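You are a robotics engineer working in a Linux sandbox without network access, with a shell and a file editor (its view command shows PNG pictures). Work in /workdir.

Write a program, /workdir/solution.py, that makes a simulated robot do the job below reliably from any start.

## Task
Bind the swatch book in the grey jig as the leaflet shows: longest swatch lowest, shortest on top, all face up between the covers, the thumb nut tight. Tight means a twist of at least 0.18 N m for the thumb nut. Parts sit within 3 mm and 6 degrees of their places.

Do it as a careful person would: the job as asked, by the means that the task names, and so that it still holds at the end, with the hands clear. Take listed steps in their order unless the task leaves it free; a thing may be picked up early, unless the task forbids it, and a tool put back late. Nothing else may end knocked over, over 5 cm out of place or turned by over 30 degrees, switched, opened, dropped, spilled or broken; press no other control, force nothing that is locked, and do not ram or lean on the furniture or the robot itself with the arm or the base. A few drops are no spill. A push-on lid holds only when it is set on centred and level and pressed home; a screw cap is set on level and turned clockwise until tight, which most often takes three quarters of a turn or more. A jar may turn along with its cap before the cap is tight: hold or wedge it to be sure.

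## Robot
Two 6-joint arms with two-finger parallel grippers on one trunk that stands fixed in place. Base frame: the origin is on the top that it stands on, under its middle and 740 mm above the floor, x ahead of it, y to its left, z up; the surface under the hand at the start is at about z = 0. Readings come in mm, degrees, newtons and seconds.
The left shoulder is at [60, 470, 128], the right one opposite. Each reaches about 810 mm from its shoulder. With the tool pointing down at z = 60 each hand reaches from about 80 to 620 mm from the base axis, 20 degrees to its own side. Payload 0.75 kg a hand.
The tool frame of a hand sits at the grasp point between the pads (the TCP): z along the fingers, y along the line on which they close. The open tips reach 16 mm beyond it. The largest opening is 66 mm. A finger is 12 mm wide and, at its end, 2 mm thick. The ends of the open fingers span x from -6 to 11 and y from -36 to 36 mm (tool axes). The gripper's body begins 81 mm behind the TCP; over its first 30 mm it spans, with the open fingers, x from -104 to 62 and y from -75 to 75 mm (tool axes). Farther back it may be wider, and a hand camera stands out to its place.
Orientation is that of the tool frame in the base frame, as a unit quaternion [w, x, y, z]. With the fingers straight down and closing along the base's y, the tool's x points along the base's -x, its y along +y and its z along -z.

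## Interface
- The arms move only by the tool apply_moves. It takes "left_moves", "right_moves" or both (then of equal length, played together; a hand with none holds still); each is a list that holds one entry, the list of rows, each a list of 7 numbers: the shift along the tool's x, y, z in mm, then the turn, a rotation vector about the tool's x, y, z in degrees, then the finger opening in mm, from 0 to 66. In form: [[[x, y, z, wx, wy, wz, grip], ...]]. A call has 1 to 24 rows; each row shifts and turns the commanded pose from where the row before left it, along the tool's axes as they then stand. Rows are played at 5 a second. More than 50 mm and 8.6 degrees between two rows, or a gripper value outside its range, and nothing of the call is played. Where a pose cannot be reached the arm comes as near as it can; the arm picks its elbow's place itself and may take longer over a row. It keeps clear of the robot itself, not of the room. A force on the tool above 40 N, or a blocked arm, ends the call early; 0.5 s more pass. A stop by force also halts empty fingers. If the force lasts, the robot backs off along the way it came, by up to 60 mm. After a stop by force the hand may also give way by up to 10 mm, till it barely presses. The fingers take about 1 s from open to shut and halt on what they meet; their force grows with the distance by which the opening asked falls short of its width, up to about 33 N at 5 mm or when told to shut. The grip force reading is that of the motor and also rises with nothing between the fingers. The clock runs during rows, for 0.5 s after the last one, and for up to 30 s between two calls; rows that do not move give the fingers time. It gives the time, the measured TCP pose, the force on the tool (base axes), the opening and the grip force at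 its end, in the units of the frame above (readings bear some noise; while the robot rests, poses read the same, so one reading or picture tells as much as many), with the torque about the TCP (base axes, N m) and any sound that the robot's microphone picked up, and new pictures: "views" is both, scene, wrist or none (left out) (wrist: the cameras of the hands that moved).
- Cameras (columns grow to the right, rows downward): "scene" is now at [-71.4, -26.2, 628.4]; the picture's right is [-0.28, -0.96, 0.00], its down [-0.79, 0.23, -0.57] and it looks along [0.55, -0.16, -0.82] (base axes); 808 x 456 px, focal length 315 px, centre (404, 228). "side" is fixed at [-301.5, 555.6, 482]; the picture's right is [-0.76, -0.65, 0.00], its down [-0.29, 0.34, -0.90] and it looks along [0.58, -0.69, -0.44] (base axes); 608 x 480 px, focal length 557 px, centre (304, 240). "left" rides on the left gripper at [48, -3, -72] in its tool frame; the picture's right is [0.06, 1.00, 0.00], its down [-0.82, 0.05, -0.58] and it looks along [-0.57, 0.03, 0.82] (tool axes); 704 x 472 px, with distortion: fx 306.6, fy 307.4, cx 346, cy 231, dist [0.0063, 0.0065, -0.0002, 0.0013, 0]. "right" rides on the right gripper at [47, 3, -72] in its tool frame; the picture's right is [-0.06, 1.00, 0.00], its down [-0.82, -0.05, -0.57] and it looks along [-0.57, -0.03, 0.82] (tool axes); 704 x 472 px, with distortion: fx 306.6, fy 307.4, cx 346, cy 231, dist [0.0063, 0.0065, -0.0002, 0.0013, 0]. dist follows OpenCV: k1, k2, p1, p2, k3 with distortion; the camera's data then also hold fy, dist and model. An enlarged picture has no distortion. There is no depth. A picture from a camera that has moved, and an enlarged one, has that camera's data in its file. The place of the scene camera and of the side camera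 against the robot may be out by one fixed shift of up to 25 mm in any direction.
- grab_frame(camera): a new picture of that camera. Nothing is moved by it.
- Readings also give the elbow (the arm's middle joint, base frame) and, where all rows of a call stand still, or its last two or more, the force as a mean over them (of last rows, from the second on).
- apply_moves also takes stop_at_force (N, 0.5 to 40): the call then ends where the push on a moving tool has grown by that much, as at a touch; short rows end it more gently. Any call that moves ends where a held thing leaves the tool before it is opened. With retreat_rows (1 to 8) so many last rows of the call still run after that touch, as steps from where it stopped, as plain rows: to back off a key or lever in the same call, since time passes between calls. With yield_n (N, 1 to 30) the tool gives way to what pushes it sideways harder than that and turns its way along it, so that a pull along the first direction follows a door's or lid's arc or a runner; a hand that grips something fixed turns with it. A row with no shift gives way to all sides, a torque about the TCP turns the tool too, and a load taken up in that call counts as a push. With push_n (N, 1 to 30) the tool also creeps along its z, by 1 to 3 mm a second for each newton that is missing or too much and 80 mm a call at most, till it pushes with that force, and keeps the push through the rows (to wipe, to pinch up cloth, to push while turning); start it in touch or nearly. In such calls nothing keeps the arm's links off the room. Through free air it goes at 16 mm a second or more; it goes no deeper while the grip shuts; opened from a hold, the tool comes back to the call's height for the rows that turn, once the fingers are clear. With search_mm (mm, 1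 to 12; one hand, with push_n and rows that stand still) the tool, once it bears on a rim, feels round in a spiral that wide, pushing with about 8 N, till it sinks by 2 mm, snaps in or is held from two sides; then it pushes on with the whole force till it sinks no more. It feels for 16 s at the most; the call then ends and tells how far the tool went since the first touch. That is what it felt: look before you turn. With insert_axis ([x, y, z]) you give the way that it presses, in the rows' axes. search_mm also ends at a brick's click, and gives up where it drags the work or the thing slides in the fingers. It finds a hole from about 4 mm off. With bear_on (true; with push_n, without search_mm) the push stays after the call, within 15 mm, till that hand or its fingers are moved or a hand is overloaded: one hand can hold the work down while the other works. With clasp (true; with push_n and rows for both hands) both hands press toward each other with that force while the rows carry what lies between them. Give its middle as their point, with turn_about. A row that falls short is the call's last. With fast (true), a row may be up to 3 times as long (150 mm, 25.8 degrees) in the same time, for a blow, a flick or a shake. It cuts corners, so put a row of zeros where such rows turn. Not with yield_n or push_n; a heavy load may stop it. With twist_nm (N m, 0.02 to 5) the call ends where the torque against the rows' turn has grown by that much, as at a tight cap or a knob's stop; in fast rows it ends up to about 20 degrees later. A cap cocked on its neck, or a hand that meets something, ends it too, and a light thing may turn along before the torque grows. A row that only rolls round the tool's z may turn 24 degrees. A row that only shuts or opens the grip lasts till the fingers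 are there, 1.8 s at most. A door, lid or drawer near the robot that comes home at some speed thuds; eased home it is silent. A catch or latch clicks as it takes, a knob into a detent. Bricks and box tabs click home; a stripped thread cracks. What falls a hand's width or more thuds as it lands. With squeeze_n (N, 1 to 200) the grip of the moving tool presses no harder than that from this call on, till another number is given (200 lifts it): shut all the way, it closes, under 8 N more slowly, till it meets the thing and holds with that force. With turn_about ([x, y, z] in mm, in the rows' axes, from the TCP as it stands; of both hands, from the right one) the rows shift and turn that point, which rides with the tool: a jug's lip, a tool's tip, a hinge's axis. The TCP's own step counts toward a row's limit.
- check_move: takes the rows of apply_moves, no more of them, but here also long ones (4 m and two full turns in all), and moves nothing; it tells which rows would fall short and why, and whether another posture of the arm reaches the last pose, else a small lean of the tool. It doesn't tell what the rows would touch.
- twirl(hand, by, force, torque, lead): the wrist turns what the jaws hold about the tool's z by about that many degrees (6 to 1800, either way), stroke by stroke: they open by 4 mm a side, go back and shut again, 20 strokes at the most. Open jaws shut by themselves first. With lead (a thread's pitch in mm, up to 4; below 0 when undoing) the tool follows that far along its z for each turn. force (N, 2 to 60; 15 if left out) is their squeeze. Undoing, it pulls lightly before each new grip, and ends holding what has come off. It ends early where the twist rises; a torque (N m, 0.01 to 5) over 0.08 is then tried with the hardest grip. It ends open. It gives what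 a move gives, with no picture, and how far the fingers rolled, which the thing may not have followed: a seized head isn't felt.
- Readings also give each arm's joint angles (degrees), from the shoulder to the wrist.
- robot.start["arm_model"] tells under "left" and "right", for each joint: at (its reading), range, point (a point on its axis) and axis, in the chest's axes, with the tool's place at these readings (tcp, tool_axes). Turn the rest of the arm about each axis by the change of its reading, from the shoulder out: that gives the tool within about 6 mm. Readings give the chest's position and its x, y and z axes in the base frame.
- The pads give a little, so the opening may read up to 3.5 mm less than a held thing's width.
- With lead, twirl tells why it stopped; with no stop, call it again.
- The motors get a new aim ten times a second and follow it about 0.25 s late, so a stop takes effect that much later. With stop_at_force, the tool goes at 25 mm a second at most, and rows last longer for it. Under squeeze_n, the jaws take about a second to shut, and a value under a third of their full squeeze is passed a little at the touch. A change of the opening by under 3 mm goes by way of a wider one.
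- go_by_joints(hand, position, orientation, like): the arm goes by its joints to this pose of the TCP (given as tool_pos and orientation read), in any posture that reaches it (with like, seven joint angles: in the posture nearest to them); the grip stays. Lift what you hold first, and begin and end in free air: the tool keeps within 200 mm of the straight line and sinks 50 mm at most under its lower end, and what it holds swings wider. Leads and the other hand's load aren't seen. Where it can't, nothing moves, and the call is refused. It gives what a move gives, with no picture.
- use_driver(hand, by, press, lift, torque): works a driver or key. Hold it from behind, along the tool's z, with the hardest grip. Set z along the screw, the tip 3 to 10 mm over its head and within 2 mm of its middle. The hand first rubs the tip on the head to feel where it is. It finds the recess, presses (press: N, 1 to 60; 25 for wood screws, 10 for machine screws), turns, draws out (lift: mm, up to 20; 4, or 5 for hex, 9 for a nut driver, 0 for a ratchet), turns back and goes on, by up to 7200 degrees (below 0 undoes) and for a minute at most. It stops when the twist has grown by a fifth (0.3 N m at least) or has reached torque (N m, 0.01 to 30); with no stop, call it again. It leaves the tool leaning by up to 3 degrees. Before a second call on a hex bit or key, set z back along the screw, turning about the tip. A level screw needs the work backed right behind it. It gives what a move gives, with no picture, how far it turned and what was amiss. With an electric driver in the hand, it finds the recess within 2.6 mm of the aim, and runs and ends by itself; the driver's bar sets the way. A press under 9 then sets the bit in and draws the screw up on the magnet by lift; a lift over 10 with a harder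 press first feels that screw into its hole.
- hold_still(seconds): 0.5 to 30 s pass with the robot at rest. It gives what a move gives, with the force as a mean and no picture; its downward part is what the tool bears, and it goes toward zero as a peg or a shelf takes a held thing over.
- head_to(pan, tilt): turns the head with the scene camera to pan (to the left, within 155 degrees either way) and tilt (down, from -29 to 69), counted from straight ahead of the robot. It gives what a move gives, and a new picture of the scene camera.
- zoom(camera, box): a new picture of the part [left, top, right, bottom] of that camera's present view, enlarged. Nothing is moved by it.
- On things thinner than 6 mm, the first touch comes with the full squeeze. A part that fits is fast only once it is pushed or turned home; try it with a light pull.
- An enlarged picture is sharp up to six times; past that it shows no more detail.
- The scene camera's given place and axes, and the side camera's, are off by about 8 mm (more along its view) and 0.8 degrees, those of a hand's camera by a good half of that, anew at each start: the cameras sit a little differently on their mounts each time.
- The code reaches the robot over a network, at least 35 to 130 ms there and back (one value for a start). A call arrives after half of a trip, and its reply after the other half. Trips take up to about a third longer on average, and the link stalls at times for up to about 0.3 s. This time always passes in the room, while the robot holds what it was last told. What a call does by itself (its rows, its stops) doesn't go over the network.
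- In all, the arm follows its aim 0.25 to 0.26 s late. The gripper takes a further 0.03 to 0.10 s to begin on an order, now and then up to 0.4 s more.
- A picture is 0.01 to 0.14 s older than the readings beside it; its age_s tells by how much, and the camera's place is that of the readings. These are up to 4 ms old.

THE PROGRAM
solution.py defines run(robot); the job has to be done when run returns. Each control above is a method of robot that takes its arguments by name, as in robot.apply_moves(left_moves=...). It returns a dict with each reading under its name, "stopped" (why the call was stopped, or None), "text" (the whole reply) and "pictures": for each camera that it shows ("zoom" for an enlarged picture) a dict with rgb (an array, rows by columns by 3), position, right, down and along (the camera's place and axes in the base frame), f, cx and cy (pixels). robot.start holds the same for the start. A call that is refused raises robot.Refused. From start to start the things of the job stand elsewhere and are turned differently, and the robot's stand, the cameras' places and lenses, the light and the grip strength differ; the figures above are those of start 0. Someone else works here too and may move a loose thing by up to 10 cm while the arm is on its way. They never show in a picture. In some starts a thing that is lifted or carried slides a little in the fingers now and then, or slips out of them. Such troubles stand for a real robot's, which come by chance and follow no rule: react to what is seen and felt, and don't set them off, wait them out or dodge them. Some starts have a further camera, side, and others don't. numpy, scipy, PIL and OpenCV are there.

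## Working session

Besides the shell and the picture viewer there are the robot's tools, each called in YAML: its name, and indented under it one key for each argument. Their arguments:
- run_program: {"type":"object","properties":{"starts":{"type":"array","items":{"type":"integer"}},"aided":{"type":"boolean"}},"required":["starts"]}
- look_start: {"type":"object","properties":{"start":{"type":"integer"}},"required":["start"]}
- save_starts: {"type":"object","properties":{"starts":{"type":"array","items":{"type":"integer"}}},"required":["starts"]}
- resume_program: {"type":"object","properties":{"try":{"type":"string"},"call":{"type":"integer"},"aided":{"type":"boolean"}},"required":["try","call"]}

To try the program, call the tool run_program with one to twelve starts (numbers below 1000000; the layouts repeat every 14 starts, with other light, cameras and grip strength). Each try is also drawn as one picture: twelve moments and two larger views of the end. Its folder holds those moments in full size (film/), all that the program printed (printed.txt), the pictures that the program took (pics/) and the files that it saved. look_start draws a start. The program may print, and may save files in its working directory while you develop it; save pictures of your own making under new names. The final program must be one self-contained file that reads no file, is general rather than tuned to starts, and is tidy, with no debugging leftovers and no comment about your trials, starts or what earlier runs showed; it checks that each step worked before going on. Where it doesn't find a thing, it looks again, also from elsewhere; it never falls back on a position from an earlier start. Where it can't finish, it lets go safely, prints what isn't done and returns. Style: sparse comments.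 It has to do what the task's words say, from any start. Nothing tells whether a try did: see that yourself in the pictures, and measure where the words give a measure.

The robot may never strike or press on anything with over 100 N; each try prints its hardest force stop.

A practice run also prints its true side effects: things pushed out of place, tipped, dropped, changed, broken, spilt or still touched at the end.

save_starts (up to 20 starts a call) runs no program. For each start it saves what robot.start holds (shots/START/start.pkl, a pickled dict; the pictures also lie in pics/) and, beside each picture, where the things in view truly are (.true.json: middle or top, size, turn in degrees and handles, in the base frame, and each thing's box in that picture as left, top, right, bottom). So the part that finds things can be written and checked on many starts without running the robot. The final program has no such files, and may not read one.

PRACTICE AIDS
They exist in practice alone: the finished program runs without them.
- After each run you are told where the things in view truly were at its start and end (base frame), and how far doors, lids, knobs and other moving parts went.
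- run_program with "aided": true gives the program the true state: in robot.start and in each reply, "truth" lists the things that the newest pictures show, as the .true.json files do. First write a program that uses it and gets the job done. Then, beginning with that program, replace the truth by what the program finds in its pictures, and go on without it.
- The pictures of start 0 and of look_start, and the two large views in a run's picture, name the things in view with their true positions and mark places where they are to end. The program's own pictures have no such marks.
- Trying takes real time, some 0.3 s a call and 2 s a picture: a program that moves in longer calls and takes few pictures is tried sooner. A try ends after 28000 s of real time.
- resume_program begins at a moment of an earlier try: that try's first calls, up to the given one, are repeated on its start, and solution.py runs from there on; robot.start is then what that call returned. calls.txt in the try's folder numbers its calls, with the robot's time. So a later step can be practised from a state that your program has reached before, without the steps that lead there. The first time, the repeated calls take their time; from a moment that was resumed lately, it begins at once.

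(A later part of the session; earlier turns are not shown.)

```bash
cd /workdir/dev && cat src/c_things.py src/d_arm.py
```

```text
# Cards have their origin on the top face at the hole or post, with x toward that end.
# The jig has its origin on the table under the post's place, the nut at the middle of its top.
HALF_WIDTH, HEAD, EYELET = 27.0, 15.5, 6.45
RAIL_TOP, WALL_TOP, POST_FOOT, POST_TOP, FINGER_TIP = 20.0, 62.9, 25.0, 75.0, 15.7
SIDES, HEAD_END, TAIL_END, RING = range(4)

JIG = [block((-189.3, 39.4), (-54.6, 54.6), (1.3, 10)), block((-10.5, 23.9), (-35.6, 35.6), (10, WALL_TOP))]
TIPS = np.array([[7.9, 0, FINGER_TIP], [-1.6, 0, FINGER_TIP]])
POST = np.vstack([circle(3, POST_FOOT - POST_TOP), circle(3, -1.3), circle(1.8, 0)])


class Card:
    width, close_up, eyelet, heel, shades = 2 * HALF_WIDTH, False, True, -47, ()

    def __init__(self, name, length, thickness):
        self.name, self.length, self.thickness = name, length, thickness
        self.slides = [slide for slide in (0, 25, 45, -30) if self.heel + slide > HEAD - length + 10]
        self.solid = block((HEAD - length, HEAD), (-HALF_WIDTH, HALF_WIDTH), (-thickness, 0))
        self.middle = shift(HEAD - length / 2)
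        self.lookout = shift(HEAD - length + 22, 0, 110) @ DOWN
        face = block(np.arange(HEAD - length + 14, HEAD - 6, 1.3), np.arange(-21, 21.1, 1.1), [0])
        self.face = face[(np.abs(face[:, 1]) > 11) | (face[:, 0] < -12)]

    def shape(self, eye):
        points, tangents, _ = silhouette([self.solid], eye, 3)
        if eye[2] < 165:  # from close by, a visible cut face makes a double edge
            points, tangents = points[points[:, 2] > -0.1], tangents[points[:, 2] > -0.1]
        off_label = (points[:, 0] > HEAD - self.length + 12) | (points[:, 1] > 7) | (self.thickness > 4)
        points, tangents = points[off_label], tangents[off_label]
        parts = np.where(np.abs(tangents[:, 0]) > 0.5, SIDES, np.where(points[:, 0] > 0, HEAD_END, TAIL_END))
        if not self.eyelet:
            return points, tangents, parts
        ring = circle(EYELET, 0, 28)
        return (np.vstack([points, ring]), np.vstack([tangents, np.cross(unit(ring), [0, 0, 1])]),
                np.r_[parts, [RING] * len(ring)])

    def onto_eyelet(self, shot, guess, reach):
        """Slides a guess over its plane to where an even ring stands out from even surroundings."""
        spots = block(*[np.arange(-reach, reach + 1)] * 2, [0])
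        ring, rim = (shot.pixels(guess, spots[:, None] + circle(radius, 0, 16)) for radius in (5, 9))
        seen, ring, rim = shot.shows(rim).all(1), sample(shot.rgb, ring), sample(shot.rgb, rim)
        merit = seen * norm(ring.mean(1) - rim.mean(1)) / (norm(ring.std(1)) + norm(rim.std(1)) + 20)
        return guess @ shift(*spots[merit.argmax()])

    def match(self, shot, guess, spread):
        """The card's own colours tell its edges from its stripes and from edges behind it."""
        start, near, pinned = guess, np.minimum(spread, [6, 4, 8, 4, 5, 3]), self.eyelet and spread[0] > 3
        if pinned:
            start, near[:2] = self.onto_eyelet(shot, guess, 12 + 1.5 * spread[0]), 0.7
        if max(spread) > 6:
            start = search(shot, start, self.shape, [*near[:2], *spread[2:]] if pinned else spread, (5, 4, 3, 2), pinned=pinned)
        shot = shot.keyed(start, self.face, self.shades)
        start = search(shot, start, self.shape, near, (3, 2, 1.4, 1), 1200, pinned=pinned)
        return Fit(shot, guess, self.shape, spread, start)

    def find(self, shot, guess, spread):
        fits = [self.match(shot, guess, spread)]
        if self.marked(fits[0]) < 0.8:  # a shadow can pass for the card's edge
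            fit = self.match(shot.vivid(), guess, spread)
            fits.append(Fit(shot, guess, self.shape, spread, fit.pose) if self.eyelet else fit)
        return max(fits, key=lambda fit: fit.support(SIDES) + 2 * self.marked(fit))

    def marked(self, fit):
        return fit.support(RING)

    def shown_by(self, fit):
        return fit.support(SIDES) > 0.45 and self.marked(fit) > 0.62

    def is_whole_in(self, fit):
        """Whether the card's colour runs right to the tail, on one side of the label at least."""
        shot = fit.shot.keyed(fit.pose, self.face)
        corners = [block(HEAD - self.length + np.arange(2, 9), side * np.arange(6, 23), [0]) for side in (1, -1)]
        return min(np.median(sample(shot.foreign, shot.pixels(fit.pose, c))) for c in corners) < 0.55

    def grasp(self, pitch=0, slide=0, below=1.5):
        """The tool's pose on the card: by its long edges and, unless slid along, just behind the jig's walls."""
        heel = shift(self.heel + slide, 0, -self.thickness - below)
        return heel @ twist([0, 0, 0, 0, -pitch, 0]) @ DOWN @ shift(*-TIPS[int(pitch < 0)])


class BackCover(Card):
    """It has the post in place of an eyelet, so it is known by its ends and its colour."""

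    eyelet, heel, shades = False, -65, (0.75, 0.55)

    def marked(self, fit):
        sides = (fit.shot.colour(fit.pose, block(range(-150, -14, 2), side * np.arange(20, 25), [0])) for side in (1, -1))
        return all(red < 0.75 * min(green, blue) for red, green, blue in sides) * max(map(fit.support, (HEAD_END, TAIL_END)))


class Nut:
    name, length, width, thickness, close_up = 'thumb nut', 26.0, 26.0, 15.0, True
    slides = [0, 45, -45, 90]
    solid = np.vstack([circle(13.5, -thickness), circle(13.5, 0)])
    middle, lookout = shift(), shift(-25, 0, 90) @ DOWN

    def rim(self, eye, radius=13, z=-1.5):
        return circle(radius, z, 80), np.cross([0, 0, 1], circle(1, 0, 80)), np.zeros(80, int)

    def shape(self, eye):
        """The flat top, and round it the foot of the chamfer with its 18 flutes."""
        corners = circle(1, 0, 36) * np.tile([13.5, 12.55], 18)[:, None] - [0, 0, 1.5]
        points, tangents = trace(np.vstack([corners, corners[:1]]), 0.8)
        return tuple(map(np.concatenate, zip(self.rim(eye, 11.5, 0), (points, tangents, [1] * len(points)))))

    def find(self, shot, guess, spread):
        start = search(shot, guess, self.rim, [*spread[:3], 0, 0, 0], gaps=(4, 3, 2, 1.4)) if spread[1] > 3 else guess
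        spread = [*np.clip(spread[:3], [1, 0.7, 2], [3, 2, 6]), 0, 0, 7]
        start = search(shot, start, self.shape, spread, gaps=(0.8, 0.5, 0.3, 0.2), rate=crispness)
        fit = Fit(shot, start, self.shape, [0.3, 0.3, 1, 0, 0, 2])
        fit.pose = frame(guess[:3, :3], fit.pose[:3, 3])
        return fit

    def shown_by(self, fit):
        return fit.support(1) > 0.45

    def grasp(self, pitch=0, slide=0, below=0):
        """The tool's pose on the nut's axis, slid round it, with the tips high enough to pass over the jig's walls."""
        return shift(yaw=slide) @ shift(0.8, 0, 5.5 - below - self.thickness + FINGER_TIP) @ DOWN


BACK, FRONT, NUT = BackCover('back cover', 186, 5), Card('front cover', 78, 5), Nut()
CARDS = [BACK, *(Card('%d mm swatch' % length, length, 4) for length in range(176, 91, -12)), FRONT]
TOPS = RAIL_TOP + np.cumsum([card.thickness + 0.17 for card in CARDS])


def over(jig, pose):
    x, y, _ = (inv(jig) @ pose)[:3, 3]
    return -190 < x < 50 and abs(y) < 45


def stair_shape(layer):
    """The sides of a card in the jig as far as it juts out from under the next, and the lowest card's tail."""
    tail, covered = HEAD - CARDS[layer].length, HEAD - CARDS[layer + 1].length - 1
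    corners = [(covered, HALF_WIDTH), (tail, HALF_WIDTH), (tail, -HALF_WIDTH), (covered, -HALF_WIDTH)]
    points, tangents = trace([[*corner, TOPS[layer]] for corner in corners], 0.7)
    side = np.abs(tangents[:, 0]) > 0.5
    keep = side | ((layer == 0) & (points[:, 1] > 7))
    return lambda eye: (points[keep], tangents[keep], np.where(side, SIDES, TAIL_END)[keep])


def jig_shape(eye):
    return silhouette(JIG, eye, 3.5)


def tip_shape(eye):
    points, tangents, parts = silhouette([POST], eye, 0.5)
    return tuple(column[points[:, 2] > -10] for column in (points, tangents, parts))


def finger_corners(opening, side):
    """From the back edge of a finger round its tip to its front edge, in the tool's frame."""
    corners = np.array([[14.1, 15.7, -14], [7.9, 3.5, 15.7], [7.9, 0.1, 15.7], [-1.6, 0.1, 15.7], [-18.1, 4.7, -30]])
    return (corners + [0, opening / 2, 0]) * [1, side, 1]


def fouls(jig, tool):
    """Whether the open hand at this pose would touch the jig's walls."""
    edge = [[7.9, 36.5, FINGER_TIP], [14.1, 48.7, -14], [22, 67, -48], [62, 75, -81], [62, 0, -81], [68, 0, -55]]
    points = trace(edge, 4)[0]
    points = act(inv(jig) @ tool, np.vstack([points, points * [1, -1, 1]]))
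    return np.all((points > JIG[1].min(0) - 4) & (points < JIG[1].max(0) + 4), axis=1).any()


def finger_shape(opening):
    traced = [trace(finger_corners(opening, side)[::-side], 1.2) for side in (1, -1)]
    points, tangents = (np.vstack(column) for column in zip(*traced))
    return lambda eye: (points, tangents, (points[:, 1] > 0).astype(int))


def hide_fingers(shot, tool, opening):
    for side in (1, -1):
        corners = finger_corners(opening, side)
        beyond = [[22, side * (opening / 2 + 34), -48], [-31, side * (opening / 2 + 7), -66], [0, side * 110, -66]]
        shot.hide(tool, np.vstack([corners, beyond]), int(shot.f[0] / 90))


class Arm:
    """Brings the read tool pose onto a target by feeding each joint's lag forward."""

    JOINTS = [0, 1, 3, 4, 5, 6]

    def __init__(self, robot, name):
        self.robot, self.name = robot, name
        self.side = 1 if name == 'left' else -1
        model, chest = robot.start['arm_model'][name], np.array(robot.start['chest position'])
        self.zero, self.limits, points, axes = (np.array(model[k], float)[self.JOINTS]
                                                for k in ('at', 'range', 'point', 'axis'))
        self.points, self.axes = points + chest, unit(axes)
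        self.home = frame(square(np.array(model['tool_axes']).T), model['tcp'] + chest)
        self.lean = np.eye(3)
        self.take(robot.start)
        self.grip = 66
        self.resume()

    def take(self, reply):
        w, x, y, z = reply[self.name + '_orientation']
        self.read = frame(Rotation.from_quat([x, y, z, w]).as_matrix(), reply[self.name + '_tool_pos'])
        self.q = self.solve(self.read, np.array(reply[self.name + '_joint angles'])[self.JOINTS])
        self.width = reply[self.name + '_width']
        self.reply = reply

    @property
    def pose(self):
        """The read pose, with the tilt of the hand as its camera last showed it."""
        return frame(self.lean @ self.read[:3, :3], self.read[:3, 3])

    def chain(self, q):
        T, axes, points = np.eye(4), [], []
        for axis, point, R in zip(self.axes, self.points, turn(self.axes * (q - self.zero)[:, None])):
            axes.append(T[:3, :3] @ axis)
            points.append(act(T, point))
            T = T @ frame(R, point - R @ point)
        T = T @ self.home
        return T, np.c_[np.radians(np.cross(axes, T[:3, 3] - np.array(points))), axes].T

    def solve(self, target, q):
        for _ in range(40):
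            T, J = self.chain(q)
            error = np.r_[target[:3, 3] - T[:3, 3], untwist(target @ inv(T))[3:]]
            if np.abs(error).max() < 1e-3:
                break
            step = np.linalg.solve(J.T @ J + 1e-3 * np.eye(6), J.T @ error)
            q = q + step * min(1, 15 / np.abs(step).max())
            q[2] = max(q[2], self.limits[2, 0])
        return q

    def joints_for(self, target, q=None, margin=2):
        """Joint angles for a target, or None if it is out of reach."""
        target = frame(self.lean.T @ target[:3, :3], target[:3, 3])
        q = self.solve(target, self.q if q is None else q)
        near = np.abs(untwist(inv(target) @ self.chain(q)[0])).max() < 0.1
        return q if near and np.all(q > self.limits[:, 0] + margin) and np.all(q < self.limits[:, 1] - margin) else None

    def posture(self, target):
        """Joint angles for a target from any side, with the elbow up."""
        away = target[:2, 3] - self.points[0, :2]
        bearing = -self.side * np.degrees(np.arctan2(away[1], away[0]))
        roll = (bearing + self.side * yaw_of(target @ DOWN) + 180) % 360 - 180
        return self.joints_for(target, np.array([bearing, 20, 60, 0, 100, roll]), margin=5)

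    def ease(self, *targets):
        """How far the elbow stays bent at the worst of the targets; 0 if one is out of reach."""
        return min(0 if q is None else q[2] for q in map(self.posture, targets))

    def within_reach(self, target):
        """The target, drawn toward the shoulder and turned toward the arm's own way as far as need be."""
        for _ in range(15):
            if self.ease(target) > 20:
                break
            target = shift(*15 * unit(self.points[0, :2] - target[:2, 3])) @ target
            target = target @ shift(yaw=2 * np.sign(yaw_of(target @ DOWN)))
        return target

    def meets_itself(self, target):
        """Whether the robot's own body keeps the hand from a target, or would from one a little nearer."""
        target = shift(*10 * unit(self.points[0, :2] - target[:2, 3])) @ frame(self.lean.T @ target[:3, :3], target[:3, 3])
        marks = self.chain(self.aim)[0], shift(z=120) @ target, target
        rows = [[*map(float, untwist(inv(a) @ b)), 66] for a, b in zip(marks, marks[1:])]
        return "robot's body" in self.robot.check_move(**{self.name + '_moves': [rows]})['text']

    def play(self, rows, **options):
        for first in range(0, len(rows), 24):
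            part = [[float(v) for v in row] for row in rows[first:first + 24]]
            self.take(self.robot.apply_moves(**{self.name + '_moves': [part]}, **options))
            if self.reply['stopped']:
                self.resume()
                return False
        return True

    def resume(self):
        """Takes the aim up again after the robot has set it itself."""
        self.aim, self.sag, self.drag = self.q.copy(), np.zeros(6), np.zeros(6)

    def rows_to(self, aim):
        aim = np.clip(aim, self.limits[:, 0] + 0.5, self.limits[:, 1] - 0.5)
        row = untwist(inv(self.chain(self.aim)[0]) @ self.chain(aim)[0])
        pieces = int(max(norm(row[:3]) / 49, norm(row[3:]) / 8.4)) + 1
        marks = [twist(row * i / pieces) for i in range(pieces + 1)]
        self.aim = aim
        return [[*untwist(inv(a) @ b), self.grip] for a, b in zip(marks, marks[1:])]

    def friction(self, target):
        """How far each joint trails its aim while it moves; the shoulder's share grows with the reach."""
        reach = norm(target[:2, 3] - self.points[0, :2])
        return np.array([0.24, np.interp(reach, [270, 540], [0.38, 0.78]), 0.38, 0.16, 0.09, 0.18])

    def move(self, *targets, step=35, learn=True):
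        """One pass along straight lines through the targets. False if it was stopped."""
        q, here, way = self.q, self.pose, []
        for target in targets:
            delta = untwist(inv(here) @ target)
            count = int(1.5 * max(norm(delta[:3]) / step, norm(delta[3:]) / 7)) + 1 + (norm(delta[:3]) > 4)
            drag = np.zeros(6)
            for share in np.sin(np.linspace(0, np.pi / 2, count + 1)[1:]):
                wanted = self.joints_for(here @ twist(delta * share), q, margin=-1)
                if wanted is None:
                    raise Trouble('the %s hand cannot reach there' % self.name)
                moving = np.abs(wanted - q) > 0.035
                drag = np.where(moving, np.sign(wanted - q) * self.friction(target), drag)
                q = np.where(moving, wanted, q)
                way.append(q + self.sag + drag)
            here = target
        self.drag = drag
        if not self.play([row for aim in way for row in self.rows_to(aim)] + self.pause()):
            return False
        if self.miss(here) > 20:
            self.sag /= 2
        elif learn:
            self.sag += (0.8 if norm(delta[:3]) > 30 else 0.5) * np.where(drag != 0, q - self.q, 0)
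        return True

    def miss(self, target):
        """How far the tool is off a target. Its height counts half, being the hardest to hold."""
        return max(norm((self.pose - target)[:3, 3] * [1, 1, 0.5]), 2 * norm(untwist(inv(target) @ self.pose)[3:]))

    def goto(self, *targets, within=2.5, step=35):
        """Moves through free air and settles on the last target."""
        for _ in range(5):
            if not self.move(*targets, step=step):
                raise Trouble('the %s hand met something: %s' % (self.name, self.reply['stopped']))
            targets = targets[-1:]
            if self.miss(targets[0]) < within:
                break

    def sink(self, target, point=(0, 0, 0), within=0.8, press=10):
        """Comes down on a target in short steps. The heavy joints never turn back, as their friction would throw the
        hand off; the wrist keeps a point of the tool over its mark. False if something holds the hand up."""
        mark, owed, spare = act(target, point), 0, 3
        for _ in range(25):
            here = act(self.pose, point)
            (*aside, rise), yaw = mark - here, yaw_of(target @ inv(self.pose))
            spare -= rise > -1
            if rise > -1 and (max(norm(aside), 1.5 * abs(yaw)) < within or spare < 0):
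                return True
            down = np.clip(-0.5 * rise, np.clip(-rise - 0.5, 0, 3), 9)
            J = self.chain(self.q)[1]
            swing = np.cross(np.radians(J[3:, 3:].T), here - self.read[:3, 3]).T + J[:3, 3:]
            change = np.linalg.solve(J, [0, 0, -down, 0, 0, 0])
            change[3:] += 0.7 * np.linalg.solve(np.vstack([swing[:2], J[5, 3:]]), [*aside, yaw])
            least = np.repeat([0.03 * down + 0.02, 0.03], 3)
            turning = (np.abs(change) > least) & (change * self.drag <= 0)
            lag = self.aim - self.q - self.sag - self.drag
            lag[3:] = np.clip(lag[3:], -0.5, 0.5)
            self.drag = np.where(turning, 0.6 * np.sign(change) * self.friction(target), self.drag)
            if not self.play(self.rows_to(self.q + self.sag + self.drag + lag + change) + self.pause()):
                return False
            owed = max(owed + down - here[2] + act(self.pose, point)[2], 0)
            if owed > press:
                break
        self.play(self.rows_to(self.q + self.sag + self.drag) + self.pause())
        return False

    def pause(self, rows=1):
        return [[0] * 6 + [self.grip]] * rows

    def roll(self, angle, step=24, **options):
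        """Turns the last joint alone, clockwise as seen from above. False if it was stopped."""
        count = int(abs(angle) / step) + 1
        self.aim[5] -= self.side * angle
        return self.play([[0, 0, 0, 0, 0, angle / count, self.grip]] * count, **options)

    def roll_left(self, way):
        """How far the last joint can still turn clockwise (1) or anticlockwise (-1)."""
        return 155 + way * self.side * self.q[5]

    def travel(self, target, within=6):
        """Rises, crosses the table and comes down on the target, rolling the wrist the way it has room for."""
        goal = self.posture(target)
        if goal is None:
            raise Trouble('the %s hand cannot reach there' % self.name)
        height = max(self.read[2, 3], target[2, 3])
        count = int(np.abs(goal - self.q)[[0, 5]].max() / 60) + 2
        way = []
        for q in np.linspace(self.q, goal, count):
            T = self.chain(q)[0]
            way.append(frame(self.lean @ T[:3, :3], [*T[:2, 3], height]))
        way = [T for T in way if min(norm(untwist(inv(end) @ T)) for end in (self.pose, target)) > 15 and self.ease(T)]
        self.goto(*way, target, within=within)

    def set_grip(self, opening, **options):
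        self.grip = opening
        self.play(self.pause(2), **options)
```

```bash
cd /workdir/dev && cat src/e_survey.py src/f_hand.py
```

```text
class Plan(Shot):
    """Scene pictures joined into one view straight down, a pixel to the millimetre at the given height."""

    NEAR, FAR, WIDE = 40, 660, 660

    def __init__(self, shots, level=RAIL_TOP):
        self.level, eye = level, shots[0].pose[:3, 3]
        x, y = np.mgrid[self.FAR:self.NEAR:-1, self.WIDE:-self.WIDE:-1]
        ground = np.stack([x, y, np.full(x.shape, level)], -1)
        total, weights = np.zeros(ground.shape), np.full(x.shape + (1,), 1e-6)
        for shot in shots:
            uv = shot.pixels(np.eye(4), ground)
            weight = sample(cv2.distanceTransform(shot.clear, cv2.DIST_L2, 3), uv)[..., None] ** 2
            total, weights = total + weight * sample(shot.rgb, uv), weights + weight
        super().__init__({'rgb': total / weights, 'position': eye, 'f': eye[2] - level,
                          'right': [0, -1, 0], 'down': [-1, 0, 0], 'along': [0, 0, -1],
                          'cx': self.WIDE - eye[1] + 0.5, 'cy': self.FAR - eye[0] + 0.5})
        self.clear &= weights[..., 0] > 1
        self.table = np.median(self.rgb[self.clear > 0], axis=0)
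        self.tint = cv2.GaussianBlur(self.rgb / self.table, (0, 0), 1)

    def place(self, uv, z, yaw=0):
        eye = self.pose[:3, 3]
        ray = np.array([self.FAR - uv[1], self.WIDE - uv[0], self.level]) - eye
        return shift(*(eye + ray * (eye[2] - z) / self.f[0]), yaw)

    def peaks(self, response, least, count):
        response = (response * self.clear).astype(np.float32)
        v, u = np.nonzero((response == cv2.dilate(response, np.ones((21, 21)))) & (response > least))
        return [(u[i], v[i]) for i in np.argsort(-response[v, u])[:count]]

    def strips(self, mask, least_width, least_area, z):
        """The middle of each large patch of a mask, once for each way along it."""
        disc = cv2.getStructuringElement(cv2.MORPH_ELLIPSE, (least_width, least_width))
        mask = cv2.morphologyEx((mask * self.clear).astype(np.uint8), cv2.MORPH_CLOSE, np.ones((7, 7)))
        mask = cv2.morphologyEx(mask, cv2.MORPH_OPEN, disc)
        for contour in cv2.findContours(mask, cv2.RETR_EXTERNAL, cv2.CHAIN_APPROX_NONE)[0]:
            if least_area < cv2.contourArea(contour) < 4 * least_area:
                middle, (a, b), angle = cv2.minAreaRect(contour)
                yield [self.place(middle, z, flip - angle - 90 * (a > b)) for flip in (0, 180)]

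    def find_jig(self):
        dark = (self.tint.max(2) < 0.68) & (self.tint.min(2) > 0.65 * self.tint.max(2))
        fits = [locate(self, middle @ shift(70, 0, -10), jig_shape, [12, 8, 12, 0.7, 0.7, 4])
                for ways in self.strips(dark, 61, 16000, 10) for middle in ways]
        return max((fit for fit in fits if fit.support() > 0.7), key=Fit.support, default=None)

    def find_back_cover(self):
        """Poses of long teal cards, each with its head at the end that shows the brass post best."""
        def post(fit):
            line = np.outer(range(15, 46, 3), [0, 0, 1])
            return max(brassiness(self.colour(fit.pose @ twist([0, 0, 0, roll, 0, 0]), line) / self.table)
                       for roll in range(-45, 46, 3))

        red, green, blue = np.moveaxis(self.tint, 2, 0)
        teal = (red < 0.62 * np.minimum(green, blue)) & (np.abs(green - blue) < 0.25 * green)
        fits = [max((locate(self, middle @ inv(BACK.middle), BACK.shape, [6, 6, 3, 12, 2, 3]) for middle in ways), key=post)
                for ways in self.strips(teal, 19, 4300, self.level)]
        return [fit.pose for fit in sorted(fits, key=post, reverse=True) if fit.support() > 0.55]

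    def card_at(self, spot):
        """Reads the way and length of the card round an eyelet. Returns how sure that is, its pose and its length."""
        xs, yaws, ends = np.arange(HEAD + 3, -190, -1.5), np.arange(0, 360, 2), np.arange(-21, 22, 7)
        ys = np.r_[HALF_WIDTH - 3.5, 3.5 - HALF_WIDTH, HALF_WIDTH + 3.5, -3.5 - HALF_WIDTH, ends]
        origin, grid = self.place(spot, self.level), block(xs, ys, [0])
        own = self.colour(origin, np.vstack([circle(10, 0), circle(12, 0)]))
        uv = self.pixels(origin, grid @ turn(np.outer(yaws, [0, 0, -1])))
        apart = norm(sample(self.rgb, uv) - own).reshape(len(yaws), len(xs), len(ys))
        other = apart / (apart + 25)
        sides = (other[..., 2:4] - other[..., :2]).sum(2)
        across = other[..., 4:].mean(2)
        step = across[:, 4:] - across[:, :-4]
        merit = (np.cumsum(sides[:, 2:-2] - 0.25, axis=1) + 36 * (step - step[:, :1]))[:, 45:]
        way, end = np.unravel_index(merit.argmax(), merit.shape)
        length = HEAD - xs[end + 47]
        return merit.max() / length ** 0.5, origin @ shift(yaw=yaws[way]), length

    def find_cards(self):
        """Every card with an eyelet, as (length, pose)."""
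        def around(image, inner, outer):
            radius = np.hypot(*np.mgrid[-13:14, -13:14])
            kernel = ((radius >= inner) & (radius <= outer)).astype(np.float32)
            return cv2.filter2D(image, -1, kernel / kernel.sum())

        rim = around(self.tint, 9, 12)
        unevenness = np.sqrt(np.abs(around(self.tint ** 2, 9, 12) - rim ** 2).sum(2))
        response = norm(around(self.tint, 0, 6.5) - rim) / (unevenness + 0.15)
        return [(length, pose) for merit, pose, length in map(self.card_at, self.peaks(response, 1.8, 24)) if merit > 4]

    def find_nuts(self):
        """Places of round brass things, the likeliest first."""
        brass = np.clip(brassiness(self.tint), 0, 0.75).astype(np.float32)
        radius = np.hypot(*np.mgrid[-26:27, -26:27])
        core, rim = radius < 12, (radius > 21) & (radius < 26)
        response = cv2.filter2D(brass, -1, core / core.sum() - rim / rim.sum())
        return [self.place(uv, NUT.thickness / 2) @ shift(z=NUT.thickness / 2) for uv in self.peaks(response, 0.35, 3)]

    def bare_spots(self, part):
        """Places on the table between the arms for a part and the fingers beside it, the barest first."""
        marks = norm(self.tint - cv2.GaussianBlur(self.tint, (0, 0), 6)) + 0.2 * norm(self.tint - 1)
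        marks = np.where(self.clear, marks, 1).astype(np.float32)
        area = block(np.arange(-part.length / 2 - 15, part.length / 2 + 16, 4), np.arange(-44, 45, 4), [0])
        spots = [shift(x, y, 0, yaw) for x in range(100, 361, 15) for y in range(-150, 151, 15)
                 for yaw in range(-80, 81, 20)]
        spots.sort(key=lambda spot: (sample(marks, self.pixels(spot, area)) ** 4).mean())
        return [spot @ inv(part.middle) @ shift(z=part.thickness) for spot in spots]


def brassiness(tint):
    red, green, blue = np.moveaxis(tint, -1, 0)
    return (np.minimum(red, 1.3 * green) - blue) / (np.maximum(red, green) + 0.05)


class Hand(Arm):
    """An arm with its camera. Places are kept as this hand sees them, since each arm reads a little off."""

    def __init__(self, robot, name):
        super().__init__(robot, name)
        self.lens = Shot(robot.start['pictures'][name])
        self.nominal = self.mount = inv(self.read) @ self.lens.pose
        self.offset = np.eye(4)
        self.jig = self.jig_lean = self.pitch = None
        self.part = self.held = None

    def shot(self, fingers=True, box=None):
        if box is None:
            shot = Shot(self.robot.grab_frame(camera=self.name)['pictures'][self.name])
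        else:
            shot = Shot(self.robot.zoom(camera=self.name, box=[int(v) for v in box])['pictures']['zoom'])
        self.read = shot.pose @ inv(self.nominal)
        shot.pose = self.pose @ self.mount
        if fingers:
            hide_fingers(shot, self.pose, self.width + 1)
        return shot

    def close_up(self, place, reach):
        """An enlarged picture of all that lies within reach of a place."""
        centre = act(inv(self.pose @ self.mount), place)
        half = np.clip(reach * self.lens.f[0] / centre[2], 40, 150) * np.array([1.5, 1])
        middle = np.clip(self.lens.project(centre), half, self.lens.rgb.shape[1::-1] - half)
        return self.shot(box=np.r_[middle - half, middle + half])

    def park(self, forward=0):
        spot = shift(300 + forward, 330 * self.side, 260) @ DOWN
        if norm(spot[:3, 3] - self.read[:3, 3]) > 25:
            self.travel(spot, within=20)

    def rise(self, height):
        if self.read[2, 3] < height - 8:
            self.goto(self.within_reach(shift(z=height - self.read[2, 3]) @ self.pose), within=10)

    def calibrate(self):
        """Finds how the camera really sits from the outline of the fingers."""
        for forward in (0, -70, 50, -35):
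            self.park(forward)
            shot = self.shot(fingers=False)
            fit = locate(shot, self.pose, finger_shape(self.width), [6, 4, 6, 0.45, 0.45, 0.45],
                         gaps=(3, 2.5, 2, 1.5, 1, 0.7, 0.5))
            if min(fit.support(0), fit.support(1)) > 0.8:
                self.mount = inv(fit.pose) @ shot.pose
                return
        raise Trouble('the %s camera does not show its fingers' % self.name)

    def align(self, seen, known):
        """Takes a thing whose turn is known as the measure of the hand's own, and returns its place anew."""
        before = self.pose
        self.lean = square(known[:3, :3] @ seen[:3, :3].T @ self.lean)
        return frame(square(known[:3, :3]), (self.pose @ inv(before) @ seen)[:3, 3])

    def see_jig(self, spread):
        """Measures the jig from where the hand is, and returns the picture."""
        shot = self.shot()
        fit = Fit(shot, self.jig, jig_shape, np.minimum(spread, [1.5, 1.5, 1.5, 0.5, 0.5, 0.5]))
        if max(spread) > 4 or min(fit.support(), fit.support(1)) < 0.9:
            fit = max(fit, locate(shot, self.jig, jig_shape, spread), key=lambda fit: fit.support() + fit.support(1))
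        if fit.support() < 0.6:
            raise Trouble('the %s camera does not show the jig' % self.name)
        self.jig, self.jig_lean = self.align(fit.pose, self.jig), self.lean
        shot.pose = self.pose @ self.mount
        return shot

    def see(self, part, guess, spread, shot=None, wider=None):
        shot = self.close_up(guess[:3, 3], 25 + 2 * spread[0]) if part.close_up else shot or self.shot()
        fit = part.find(shot, guess, spread)
        if part.shown_by(fit):
            return fit
        if wider is None:
            raise Trouble('the %s is not where it was' % part.name)
        return self.see(part, guess, wider, shot)

    def holds(self, part):
        return part.width - 5 < self.width < part.width + 3 and self.grip < self.width

    def check_hold(self):
        if not self.holds(self.part):
            raise Trouble('the %s has slipped out' % self.part.name)

    def see_held(self, spread):
        """Measures how the held part sits in the fingers, and returns how far it has shifted in them."""
        self.check_hold()
        before, fit = self.held, self.see(self.part, self.pose @ self.held, spread, wider=[8, 2, 7, 3, 8, 2])
        self.held = inv(self.pose) @ fit.pose
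        return norm((self.held - before)[:3, 3])

    def seize(self, part, pose, pitch, slide=0):
        """Comes down on a part by sight and shuts the fingers on it."""
        def corrected(spread, wider=None):
            try:
                return self.see(part, pose, spread, wider=wider).pose
            except Trouble:
                if norm((pose - self.jig)[:2, 3]) > 10:  # between the walls a card's head may lie in deep shadow
                    raise
                return pose

        below = -0.5 if over(self.jig, pose) and part is not BACK else np.clip(pose[2, 3] - part.thickness - 5, 0, 1.5)
        grasp = part.grasp(pitch, slide, below)
        self.travel(shift(z=30) @ pose @ grasp, within=3)
        pose = corrected([4, 4, 4, 1.5, 1.5, 1.5], [8, 8, 10, 4, 4, 3])
        if part is not NUT and tilt_of(pose) < 3:
            pose = self.align(pose, levelled(pose))
        self.grip = min(part.width + 18, 66)
        self.move(shift(z=7) @ pose @ shift(z=10) @ grasp)
        self.sink(pose @ shift(z=10) @ grasp, within=2)
        pose = corrected([1.5, 1.5, 1.5, 0.7, 0.7, 0.7])
        self.sink(pose @ grasp, (0, 0, FINGER_TIP), press=7)
        self.part, self.held = part, inv(self.pose) @ pose
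        self.set_grip(0)
        if not self.holds(part):
            raise Trouble('the fingers missed the %s' % part.name)

    def feel(self):
        """Feels the held part onto what lies under it, then touches down anew to leave the hand without a load."""
        if self.play(self.pause(6), push_n=5, search_mm=4) and self.play([[0, 0, 3, 0, 0, 0, 0]] * 2, stop_at_force=1):
            self.resume()

    def let_go(self):
        if self.grip < 66:
            self.set_grip(66)
        self.part = self.held = None
```

```bash
cd /workdir/dev && cat src/g_job.py
```

```text
class Binder:
    CRUISE = 105
    AIMS = [(0, 0), (0, 0), (0, 2), (0, -2), (2, 0), (-2, 0)]
    VANTAGES = [(0, 0, 52), (-110, 0, 48), (90, 0, 56)]
    LOOKOUTS = [(0, 0, 0), (15, 0, 25), (-15, 10, -10)]

    def __init__(self, robot):
        self.robot = robot
        self.hands = [Hand(robot, 'left'), Hand(robot, 'right')]
        self.jig = self.plan = self.cards = self.nut = self.fitter = None
        self.camera_lift = self.surveys = 0
        self.post = np.zeros(2)
        self.height = RAIL_TOP

    def survey(self):
        """Maps the table from the head, each time with the head and the arms placed differently."""
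        forward, pan, tilt = self.VANTAGES[self.surveys % len(self.VANTAGES)]
        self.surveys += 1
        for hand in self.hands:
            hand.park(forward)
        scene = Shot(self.robot.head_to(pan=pan, tilt=tilt)['pictures']['scene'])
        shots = []
        for xs in ((40, 370), (300, 660)):
            for ys in ((-640, 30), (-30, 640)):
                uv = scene.pixels(np.eye(4), block(xs, ys, [RAIL_TOP]))
                box = np.r_[np.maximum(uv.min(0), 0), np.minimum(uv.max(0), scene.rgb.shape[1::-1])]
                shots.append(Shot(self.robot.zoom(camera='scene', box=[int(v) for v in box])['pictures']['zoom']))
        if self.jig is None:
            fit = Plan(shots).find_jig()
            if fit is None:
                raise Trouble('the jig is not to be seen')
            self.jig, self.camera_lift = shift(*fit.pose[:2, 3], 0, yaw_of(fit.pose)), -fit.pose[2, 3]
        for shot in shots:
            shot.pose[2, 3] += self.camera_lift
        self.plan = Plan(shots)
        self.cards = [(length, pose) for length, pose in self.plan.find_cards() if not over(self.jig, pose)]
        if self.height > RAIL_TOP:
            self.cards += [(length, pose) for length, pose in Plan(shots, self.height).find_cards()
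                           if over(self.jig, pose) and norm((pose - self.jig)[:2, 3]) > 12]
        if self.nut is None:
            self.nut = next(iter(self.plan.find_nuts()), None)

    def prepare(self):
        for hand in self.hands:
            hand.calibrate()
        self.jig = None
        self.survey()
        for hand in self.hands:
            self.call_on(hand)
            hand.jig = self.jig
            hand.travel(hand.within_reach(self.jig @ shift(-120, 0, 130) @ DOWN))
            hand.see_jig([20, 20, 10, 2.5, 2.5, 3])
            hand.offset = shift(*(hand.jig[:3, 3] - self.jig[:3, 3]))
            hand.pitch = next((pitch for pitch, least in ((0, 42), (10, 42), (20, 28))
                               if self.ease_at_jig(hand, CARDS[1], pitch) > least), None)

    def call_on(self, hand):
        for other in self.hands:
            if other is not hand:
                other.park()

    def nearest(self):
        return max(self.hands, key=lambda hand: hand.side * self.jig[1, 3])

    def whereabouts(self, part, missed):
        """The likeliest place of a part on the map, leaving places where it was missed for last."""
        if part is BACK:
            places = self.plan.find_back_cover()
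        elif part is NUT:
            places = [pose for pose in self.plan.find_nuts() if self.nut is None or norm((pose - self.nut)[:2, 3]) < 300]
        else:
            places = [pose for length, pose in sorted(self.cards, key=lambda card: abs(card[0] - part.length))
                      if abs(length - part.length) < 18]
        if not places:
            raise Trouble('the %s is not to be seen' % part.name)
        return min(places, key=lambda pose: sum(norm((pose - miss)[:2, 3]) < 15 for miss in missed))

    def facing(self, hand, part, pose):
        """The nut is round: the hand takes it so that its body points away from the back of the table."""
        if part is not NUT:
            return pose
        return shift(*pose[:3, 3], hand.side * np.interp(pose[0, 3], [250, 420], [-60, 70]))

    def tool_at(self, hand, part, pose, pitch, slide=0):
        return self.facing(hand, part, hand.offset @ pose) @ part.grasp(pitch, slide)

    def ease_at(self, hand, tool):
        return hand.ease(tool, shift(z=80) @ tool)

    def ease_at_jig(self, hand, part, pitch):
        return hand.ease(*(hand.jig @ shift(z=z) @ part.grasp(pitch) for z in (RAIL_TOP, POST_TOP + 25)))

    def way_for(self, part, pose, failed):
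        """The hand to take a part with, its pitch and its slide, and whether it can fit the part held that way."""
        ways = []
        for way in product(self.hands, (0, 10, 20, 30, -15), part.slides):
            hand, pitch, slide = way
            tool = self.tool_at(hand, part, pose, pitch, slide)
            ease = self.ease_at(hand, tool)
            direct = hand.pitch is not None and 0 <= pitch <= 20 and not slide and ease > 24
            onward = self.ease_at_jig(hand, part, pitch) if direct else 0
            direct, ease = onward > 24, min(ease, onward) if onward > 24 else ease
            merit = 100 * direct + min(ease, 42) + 0.05 * ease - 0.5 * abs(pitch) - 0.15 * abs(slide)
            if ease:
                ways.append((merit - 60 * failed.count(way) - 200 * fouls(hand.offset @ self.jig, tool), way, direct, tool))
        for _, way, direct, tool in sorted(ways, key=lambda way: -way[0]):
            self.call_on(way[0])
            if not way[0].meets_itself(tool):
                return way, direct
        raise Trouble('the %s is out of reach' % part.name)

    def look_for(self, hand, part, place, looks):
        """The part's pose as the hand's camera shows it, from another side on each new look."""
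        guess = self.facing(hand, part, hand.offset @ place)
        hand.travel(hand.within_reach(levelled(guess) @ shift(*self.LOOKOUTS[looks % len(self.LOOKOUTS)]) @ part.lookout))
        fit = hand.see(part, guess, [18, 18, 5 if part is NUT else 10, 2.5, 2.5, 4], wider=[22, 22, 18, 10, 8, 6])
        if part is NUT:
            return fit.pose
        if not part.is_whole_in(fit):
            raise Trouble('this is not the %s' % part.name)
        return hand.align(fit.pose, levelled(fit.pose)) if tilt_of(fit.pose) < 4 else fit.pose

    def set_aside(self, hand):
        """Lays the held part on the bare table where the hand nearer the jig can take it. Returns that place."""
        part, taker = hand.part, self.nearest()
        with suppress(Trouble):
            hand.see_held([2, 2, 2, 2, 3, 1.5])
        hand.check_hold()
        for spot in self.plan.bare_spots(part)[:600]:
            tool = self.facing(hand, part, hand.offset @ spot) @ inv(hand.held)
            visits = (hand, tool), (taker, self.tool_at(taker, part, spot, taker.pitch))
            if all(self.ease_at(*visit) > 35 for visit in visits) and \
                    not any(arm.meets_itself(shift(-10) @ pose) for arm, pose in visits):
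                break
        else:
            raise Trouble('there is no room to lay the %s down' % part.name)
        hand.travel(shift(z=70) @ tool)
        hand.goto(shift(z=20) @ tool, within=4)
        hand.sink(shift(z=0 if part is NUT else 1.5) @ tool, within=3, press=7)
        hand.let_go()
        hand.rise(self.CRUISE)
        return spot

    def carrying(self, hand, x, y, bottom):
        """The tool's pose that holds the part level with its underside at this height."""
        return hand.jig @ shift(x, y, bottom + hand.part.thickness) @ inv(hand.held)

    def carried(self, hand):
        """Where the middle of the underside of the held part's hole is, in the jig's frame."""
        return act(inv(hand.jig) @ hand.pose @ hand.held, [0, 0, -hand.part.thickness])

    def threaded(self, hand):
        *aside, bottom = self.carried(hand)
        if hand.part is NUT:
            return norm(aside - self.post) < 3.5 and bottom < POST_TOP - 3
        return norm(aside - self.post) < 7 and bottom < (WALL_TOP - 3 if hand.part is BACK else POST_TOP - 2.5)

    def bring_down(self, hand, place, bottom, **options):
        hole = act(hand.held, [0, 0, -hand.part.thickness])
        return hand.sink(self.carrying(hand, *place, bottom), hole, **options)

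    def nudge(self, hand, forward):
        hand.move(shift(*forward * hand.jig[:3, 0]) @ hand.pose, step=8, learn=False)

    def see_post(self, hand, shot):
        fit = locate(shot, hand.jig @ shift(*self.post / 2, POST_TOP), tip_shape, [2.5, 2, 0, 0, 0, 0],
                     gaps=(1.5, 1, 0.7, 0.5), count=400)
        x, y = (inv(hand.jig) @ fit.pose)[:2, 3]
        if fit.support() > 0.7 and fit.outline.seen.mean() > 0.45 and -4.5 < x < 3.5 and abs(y) < 3:
            self.post = np.array([x, y])

    def sight(self, hand, part, pitch, back=0):
        """Measures the jig and the post with the empty hand in the very pose in which it will hold the part over them:
        the part hides both, and the arm's errors repeat. Returns the picture."""
        perch = shift(-back, 0, POST_TOP + 10 + part.thickness) @ part.grasp(pitch)
        hand.lean = hand.jig_lean
        hand.rise(self.CRUISE - 10)
        for _ in range(3):
            hand.travel(hand.jig @ perch, within=3)
            shot = hand.see_jig([6, 6, 6, 1.5, 1.5, 1.5])
            if hand.miss(hand.jig @ perch) < 6:
                break
        self.see_post(hand, shot)
        return shot

    def hover(self, hand, place):
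        """Measures the part in the fingers and holds it level, just over its place."""
        hand.lean = hand.jig_lean
        for _ in range(3):
            hand.travel(self.carrying(hand, *place, POST_TOP + 18), within=4)
            self.fitter = hand
            hand.see_held([3, 1, 2, 2, 3, 1])
            if hand.miss(self.carrying(hand, *place, POST_TOP + 18)) < 5:
                break
        self.bring_down(hand, place, POST_TOP + 4, within=0.6)

    def put_in(self, hand):
        """Brings the held part down over the post's tip, or the back cover between the walls."""
        part = hand.part
        for aim in self.AIMS:
            place = np.add((-2.5, 0) if part is BACK else self.post, aim)
            self.hover(hand, place)
            for bottom in {BACK: [WALL_TOP - 9], NUT: [POST_TOP - 7]}.get(part, [POST_TOP - 3, POST_TOP - 8]):
                self.bring_down(hand, place, bottom, within=3, press=5 if part is NUT else 8)
                if hand.see_held([1, 0.5, 2.5, 1, 4, 1]) > 2:  # a card that meets the tip swivels in the fingers
                    break
            if part is NUT and not self.threaded(hand):
                hand.feel()
                hand.see_held([1, 0.5, 2.5, 1, 4, 1])
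            if self.threaded(hand):
                return
            hand.goto(shift(z=12) @ hand.pose, within=6)
        raise Trouble('the %s does not go in' % part.name)

    def lower(self, hand):
        """Takes the held card down between the walls until the fingertips almost touch the pile, and lets go."""
        card = hand.part
        for back in (1.5, 3) if card is BACK else (0.3, 1.5, -0.3, 2.5):
            overhang = -act(inv(hand.held), TIPS)[:, 2].min() - card.thickness
            floor = self.height + (2 if card is BACK else np.clip(overhang + 1, 1.5, 3 if card is FRONT else 5))
            self.bring_down(hand, [-back, 0], floor, within=1.5, press=7)
            with suppress(Trouble):  # the card's head may lie in deep shadow
                hand.see_held([1, 0.5, 2.5, 1, 4, 1])
            if self.carried(hand)[2] < min(floor + 3, WALL_TOP - 0.5):
                break
            hand.move(self.carrying(hand, -back, 0, self.carried(hand)[2] + 4), step=8, learn=False)
        if card is BACK:  # its tail only drops behind the rail's end stop once its head is at the wall
            self.nudge(hand, 4 - self.carried(hand)[0])
        hand.let_go()

    def inspect(self, hand, card):
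        """The card's pose in the jig, or None if it is not there."""
        for back in (80, 0) if card is BACK else (0, 45):
            shot = self.sight(hand, card, hand.pitch, back)
            with suppress(Trouble):
                fit = hand.see(card, hand.jig @ shift(z=self.height + card.thickness), [1.5, 1.5, 3, 1, 2, 1.5], shot,
                               wider=[7, 7, 18, 5, 9, 12])
                pose = inv(hand.jig) @ fit.pose
                return pose if pose[2, 3] - card.thickness > self.height - 2.3 else None
        return None

    def settle(self, hand, card):
        """Lowers the card onto the pile and takes it again until it lies flat and square. False if it is not there."""
        for tries in range(4):
            if hand.part:
                self.lower(hand)
            pose = self.inspect(hand, card)
            if pose is None:
                return False
            gap, aside = pose[2, 3] - card.thickness - self.height, act(pose, [-60, 0, 0])[1]
            rides = card is BACK and untwist(pose)[4] > 0.3 + 0.3 * tries
            if max(norm(pose[:2, 3]), abs(aside)) < 2.4 + 0.4 * tries and gap < 2 and tilt_of(pose) < 2 and not rides:
                self.height += card.thickness + 0.17
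                return True
            hand.seize(card, hand.jig @ pose, hand.pitch)
            if self.threaded(hand):
                hand.move(self.carrying(hand, -0.3, 0, min(self.carried(hand)[2] + 10, POST_TOP - 8)), step=8)
            else:
                hand.rise(self.CRUISE + 10)
                self.put_in(hand)
        raise Trouble('the %s does not lie square' % card.name)

    def see_book(self, hand):
        """The pose of each card of the pile in the jig's frame."""
        hand.lean = hand.jig_lean
        hand.rise(self.CRUISE)
        hand.travel(hand.within_reach(hand.jig @ shift(-135, 0, 125) @ DOWN))
        shot = hand.see_jig([4, 4, 4, 1, 1, 1])
        shot.hide(hand.jig @ shift(z=TOPS[-1] + NUT.thickness), NUT.solid)
        cover = FRONT.find(shot, hand.jig @ shift(z=TOPS[-1]), [2, 1.5, 1.5, 0.5, 1, 25])
        post = hand.jig @ shift(*(inv(hand.jig) @ cover.pose)[:2, 3])
        fits = [locate(shot, post, stair_shape(layer), [2 * (layer == 0), 0.2, 0.3, 0, 0, 3], gaps=(2, 1.4, 1, 0.7), count=200)
                for layer in range(len(CARDS) - 1)]
        if cover.support(SIDES, TAIL_END) < 0.6 or np.mean([fit.support() for fit in fits]) < 0.7:
            raise Trouble('the book does not show in the jig')
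        return [inv(hand.jig) @ fit.pose for fit in (*fits, cover)]

    def pinch(self, hand, poses, layer):
        """Squeezes a card of the pile in line with its neighbours, and pushes them home along the jig's middle."""
        x, z = max(HEAD + 10 - CARDS[layer:layer + 3][-1].length, -100), max(TOPS[layer] - 6, RAIL_TOP + 2)
        grasp = shift(x, 0, z) @ twist([0, 0, 0, 0, -hand.pitch, 0]) @ DOWN @ shift(*-TIPS.mean(0))
        yaws = [yaw_of(pose) for card, pose in zip(CARDS[layer:], poses[layer:]) if HEAD - card.length < x + 6]
        pile = shift(*poses[layer][:2, 3], 0, (min(yaws) + max(yaws)) / 2)
        hand.goto(hand.jig @ pile @ shift(z=TOPS[-1] + 12 - z) @ grasp, within=3)
        with suppress(Trouble):
            hand.see_jig([4, 4, 4, 0.4, 0.4, 0.4])
        if hand.sink(hand.jig @ pile @ grasp, TIPS.mean(0), within=1.5, press=7):
            hand.set_grip(0)
            hand.move(hand.jig @ shift(4.5) @ grasp, step=8, learn=False)
            along, _, height = act(inv(hand.jig) @ hand.pose, TIPS.mean(0))
            hand.sink(hand.jig @ shift(along - x, 0, height - z) @ grasp, TIPS.mean(0), within=0.7)
            hand.let_go()
        hand.rise(self.CRUISE)

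    def square_up(self):
        """Lines the cards up with the jig, from the lowest up. Returns whether any was turned against the others."""
        hand, turned = self.nearest(), False
        self.call_on(hand)
        for squeezes in range(8):
            poses = self.see_book(hand)
            offs = [max(abs((pose @ card.middle)[1, 3]), 0.4 * abs(yaw_of(pose))) for card, pose in zip(CARDS, poses)]
            offs[0] = max(offs[0], 0.7 - poses[0][0, 3])
            askew = np.flatnonzero(np.array(offs) > 1.2 + 0.15 * squeezes)
            if not len(askew):
                return turned
            self.pinch(hand, poses, askew[0])
            turned |= askew[0] > 0
        raise Trouble('the book does not lie square in the jig')

    def take_hold(self, hand, nut, firm):
        """Lets the nut go, turns the hand back and grips anew, deeper if firm. Returns the nut's pose."""
        hand.part = None
        hand.set_grip(46)
        grasp, pads = shift(*nut[:3, 3], yaw_of(hand.pose @ DOWN)) @ NUT.grasp(below=1.5 * firm), (0, 0, 10)
        if hand.pose[2, 3] < grasp[2, 3] - 3:
            hand.goto(shift(z=8) @ grasp)
        hand.roll(100 * firm - hand.roll_left(-1))
        nut = hand.see(NUT, shift(*nut[:3, 3], yaw_of(hand.pose @ DOWN)), [2, 2, 3], wider=[6, 6, 6]).pose
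        grasp = nut @ NUT.grasp(below=3 * firm)
        for _ in range(3):
            if hand.miss(grasp) > 3.5 + firm or hand.pose[2, 3] < grasp[2, 3] - 2:
                hand.goto(shift(z=8) @ grasp)
            hand.sink(grasp, pads, within=1.2)
            if norm((act(hand.pose, pads) - act(grasp, pads))[:2]) < 1.6 and hand.pose[2, 3] > grasp[2, 3] - 2:
                break
        hand.set_grip(0)
        if not hand.holds(NUT):
            raise Trouble('the fingers missed the thumb nut')
        return nut

    def screw(self, hand):
        """Runs the nut down stroke by stroke and tightens it till the twist has twice stopped the hand.
        False if the nut is not on the post."""
        def resists(angle, step, twist_nm):
            return not hand.roll(angle, step, twist_nm=twist_nm) and 'torque' in hand.reply['stopped']

        if hand.part:
            nut = hand.pose @ hand.held
            resists(min(hand.roll_left(1), 90), 14, 0.1)
        else:
            nut = hand.jig @ shift(*self.post, self.height + 3 + NUT.thickness)
            hand.travel(nut @ shift(z=30) @ NUT.grasp())
            try:
                nut = hand.see(NUT, nut, [5, 5, 5]).pose
            except Trouble:
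                return False
        levels, seats, stops, home = [0.28, 0.28, 0.26, 0.24, 0.22, 0.21], 0, 0, None
        for _ in range(20):
            nut = self.take_hold(hand, nut, seats > 0)
            along, _, top = (inv(hand.jig) @ nut)[:3, 3]
            home = along if home is None else home
            if along < home - 2.5:  # the strokes have walked the book out of the jig
                self.nudge(hand, home - along)
                nut = shift(*(home - along) * hand.jig[:3, 0]) @ nut
            if seats < (1 if top - NUT.thickness < self.height + 3 else 3):
                seats = seats + 1 if resists(hand.roll_left(1), 14, 0.1) else 0
                continue
            stops += resists(60, 3, levels.pop(0))
            if stops == 2 or not levels:
                break
        hand.let_go()
        hand.rise(self.CRUISE + 15)
        if not stops:
            raise Trouble('the thumb nut does not get tight')
        return True

    def recover(self):
        """Frees the hands after a mishap. Returns the place where a held part was laid down, if any."""
        place = None
        for hand in self.hands:
            with suppress(Trouble):
                if hand.part and hand.holds(hand.part) and not self.threaded(hand):
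                    hand.rise(self.CRUISE)
                    place, self.fitter = self.set_aside(hand), None
            hand.let_go()
            with suppress(Trouble):
                hand.rise(self.CRUISE)
        return place

    def add(self, part):
        """Finds a part and fits it, starting afresh after whatever goes wrong."""
        self.fitter, place, missed, failed, stale = None, None, [], [], False
        for _ in range(10):
            try:
                if self.fitter is None:
                    if place is None:
                        if stale:
                            self.survey()
                        place = self.whereabouts(part, missed)
                    missed.append(place)
                    (hand, pitch, slide), direct = self.way_for(part, place, failed)
                    if direct:
                        self.sight(hand, part, pitch)
                    pose = self.look_for(hand, part, place, len(missed) - 1)
                    missed.pop()
                    failed.append((hand, pitch, slide))
                    hand.seize(part, pose, pitch, slide)
                    failed.pop()
                    self.cards = [card for card in self.cards if card[1] is not place]
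                    hand.rise(self.CRUISE)
                    if not direct:
                        place = self.set_aside(hand)
                        continue
                    self.put_in(hand)
                if self.screw(self.fitter) if part is NUT else self.settle(self.fitter, part):
                    return
                self.fitter = None
                raise Trouble('the %s is not in the jig' % part.name)
            except Trouble as trouble:
                print('Trying again:', trouble)
                place, stale = self.recover(), True
        raise Trouble('the %s could not be fitted' % part.name)

    def finish(self):
        """Tightening twists the book; turning single cards back can in turn ease the nut."""
        if self.square_up():
            if not self.screw(self.nearest()):
                raise Trouble('the thumb nut does not show on the book')
            self.square_up()

    def persist(self, step):
        for left in (2, 1, 0):
            try:
                return step()
            except Trouble as trouble:
                if not left:
                    raise
                print('Trying again:', trouble)
                self.recover()


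def run(robot):
    binder = Binder(robot)
    undone = CARDS + [NUT]
    try:
        binder.persist(binder.prepare)
        while undone:
            if undone[0] is NUT:
                binder.persist(binder.square_up)
            binder.add(undone[0])
            undone.pop(0)
        binder.persist(binder.finish)
        print('The swatch book is bound.')
    except (Trouble, robot.Refused) as trouble:
        print('Not done: %s. Still to be fitted: %s.' % (trouble, ', '.join(part.name for part in undone) or 'nothing'))
    try:
        binder.recover()
        for hand in binder.hands:
            hand.park()
    except (Trouble, robot.Refused) as trouble:
        print('Could not withdraw:', trouble)
```

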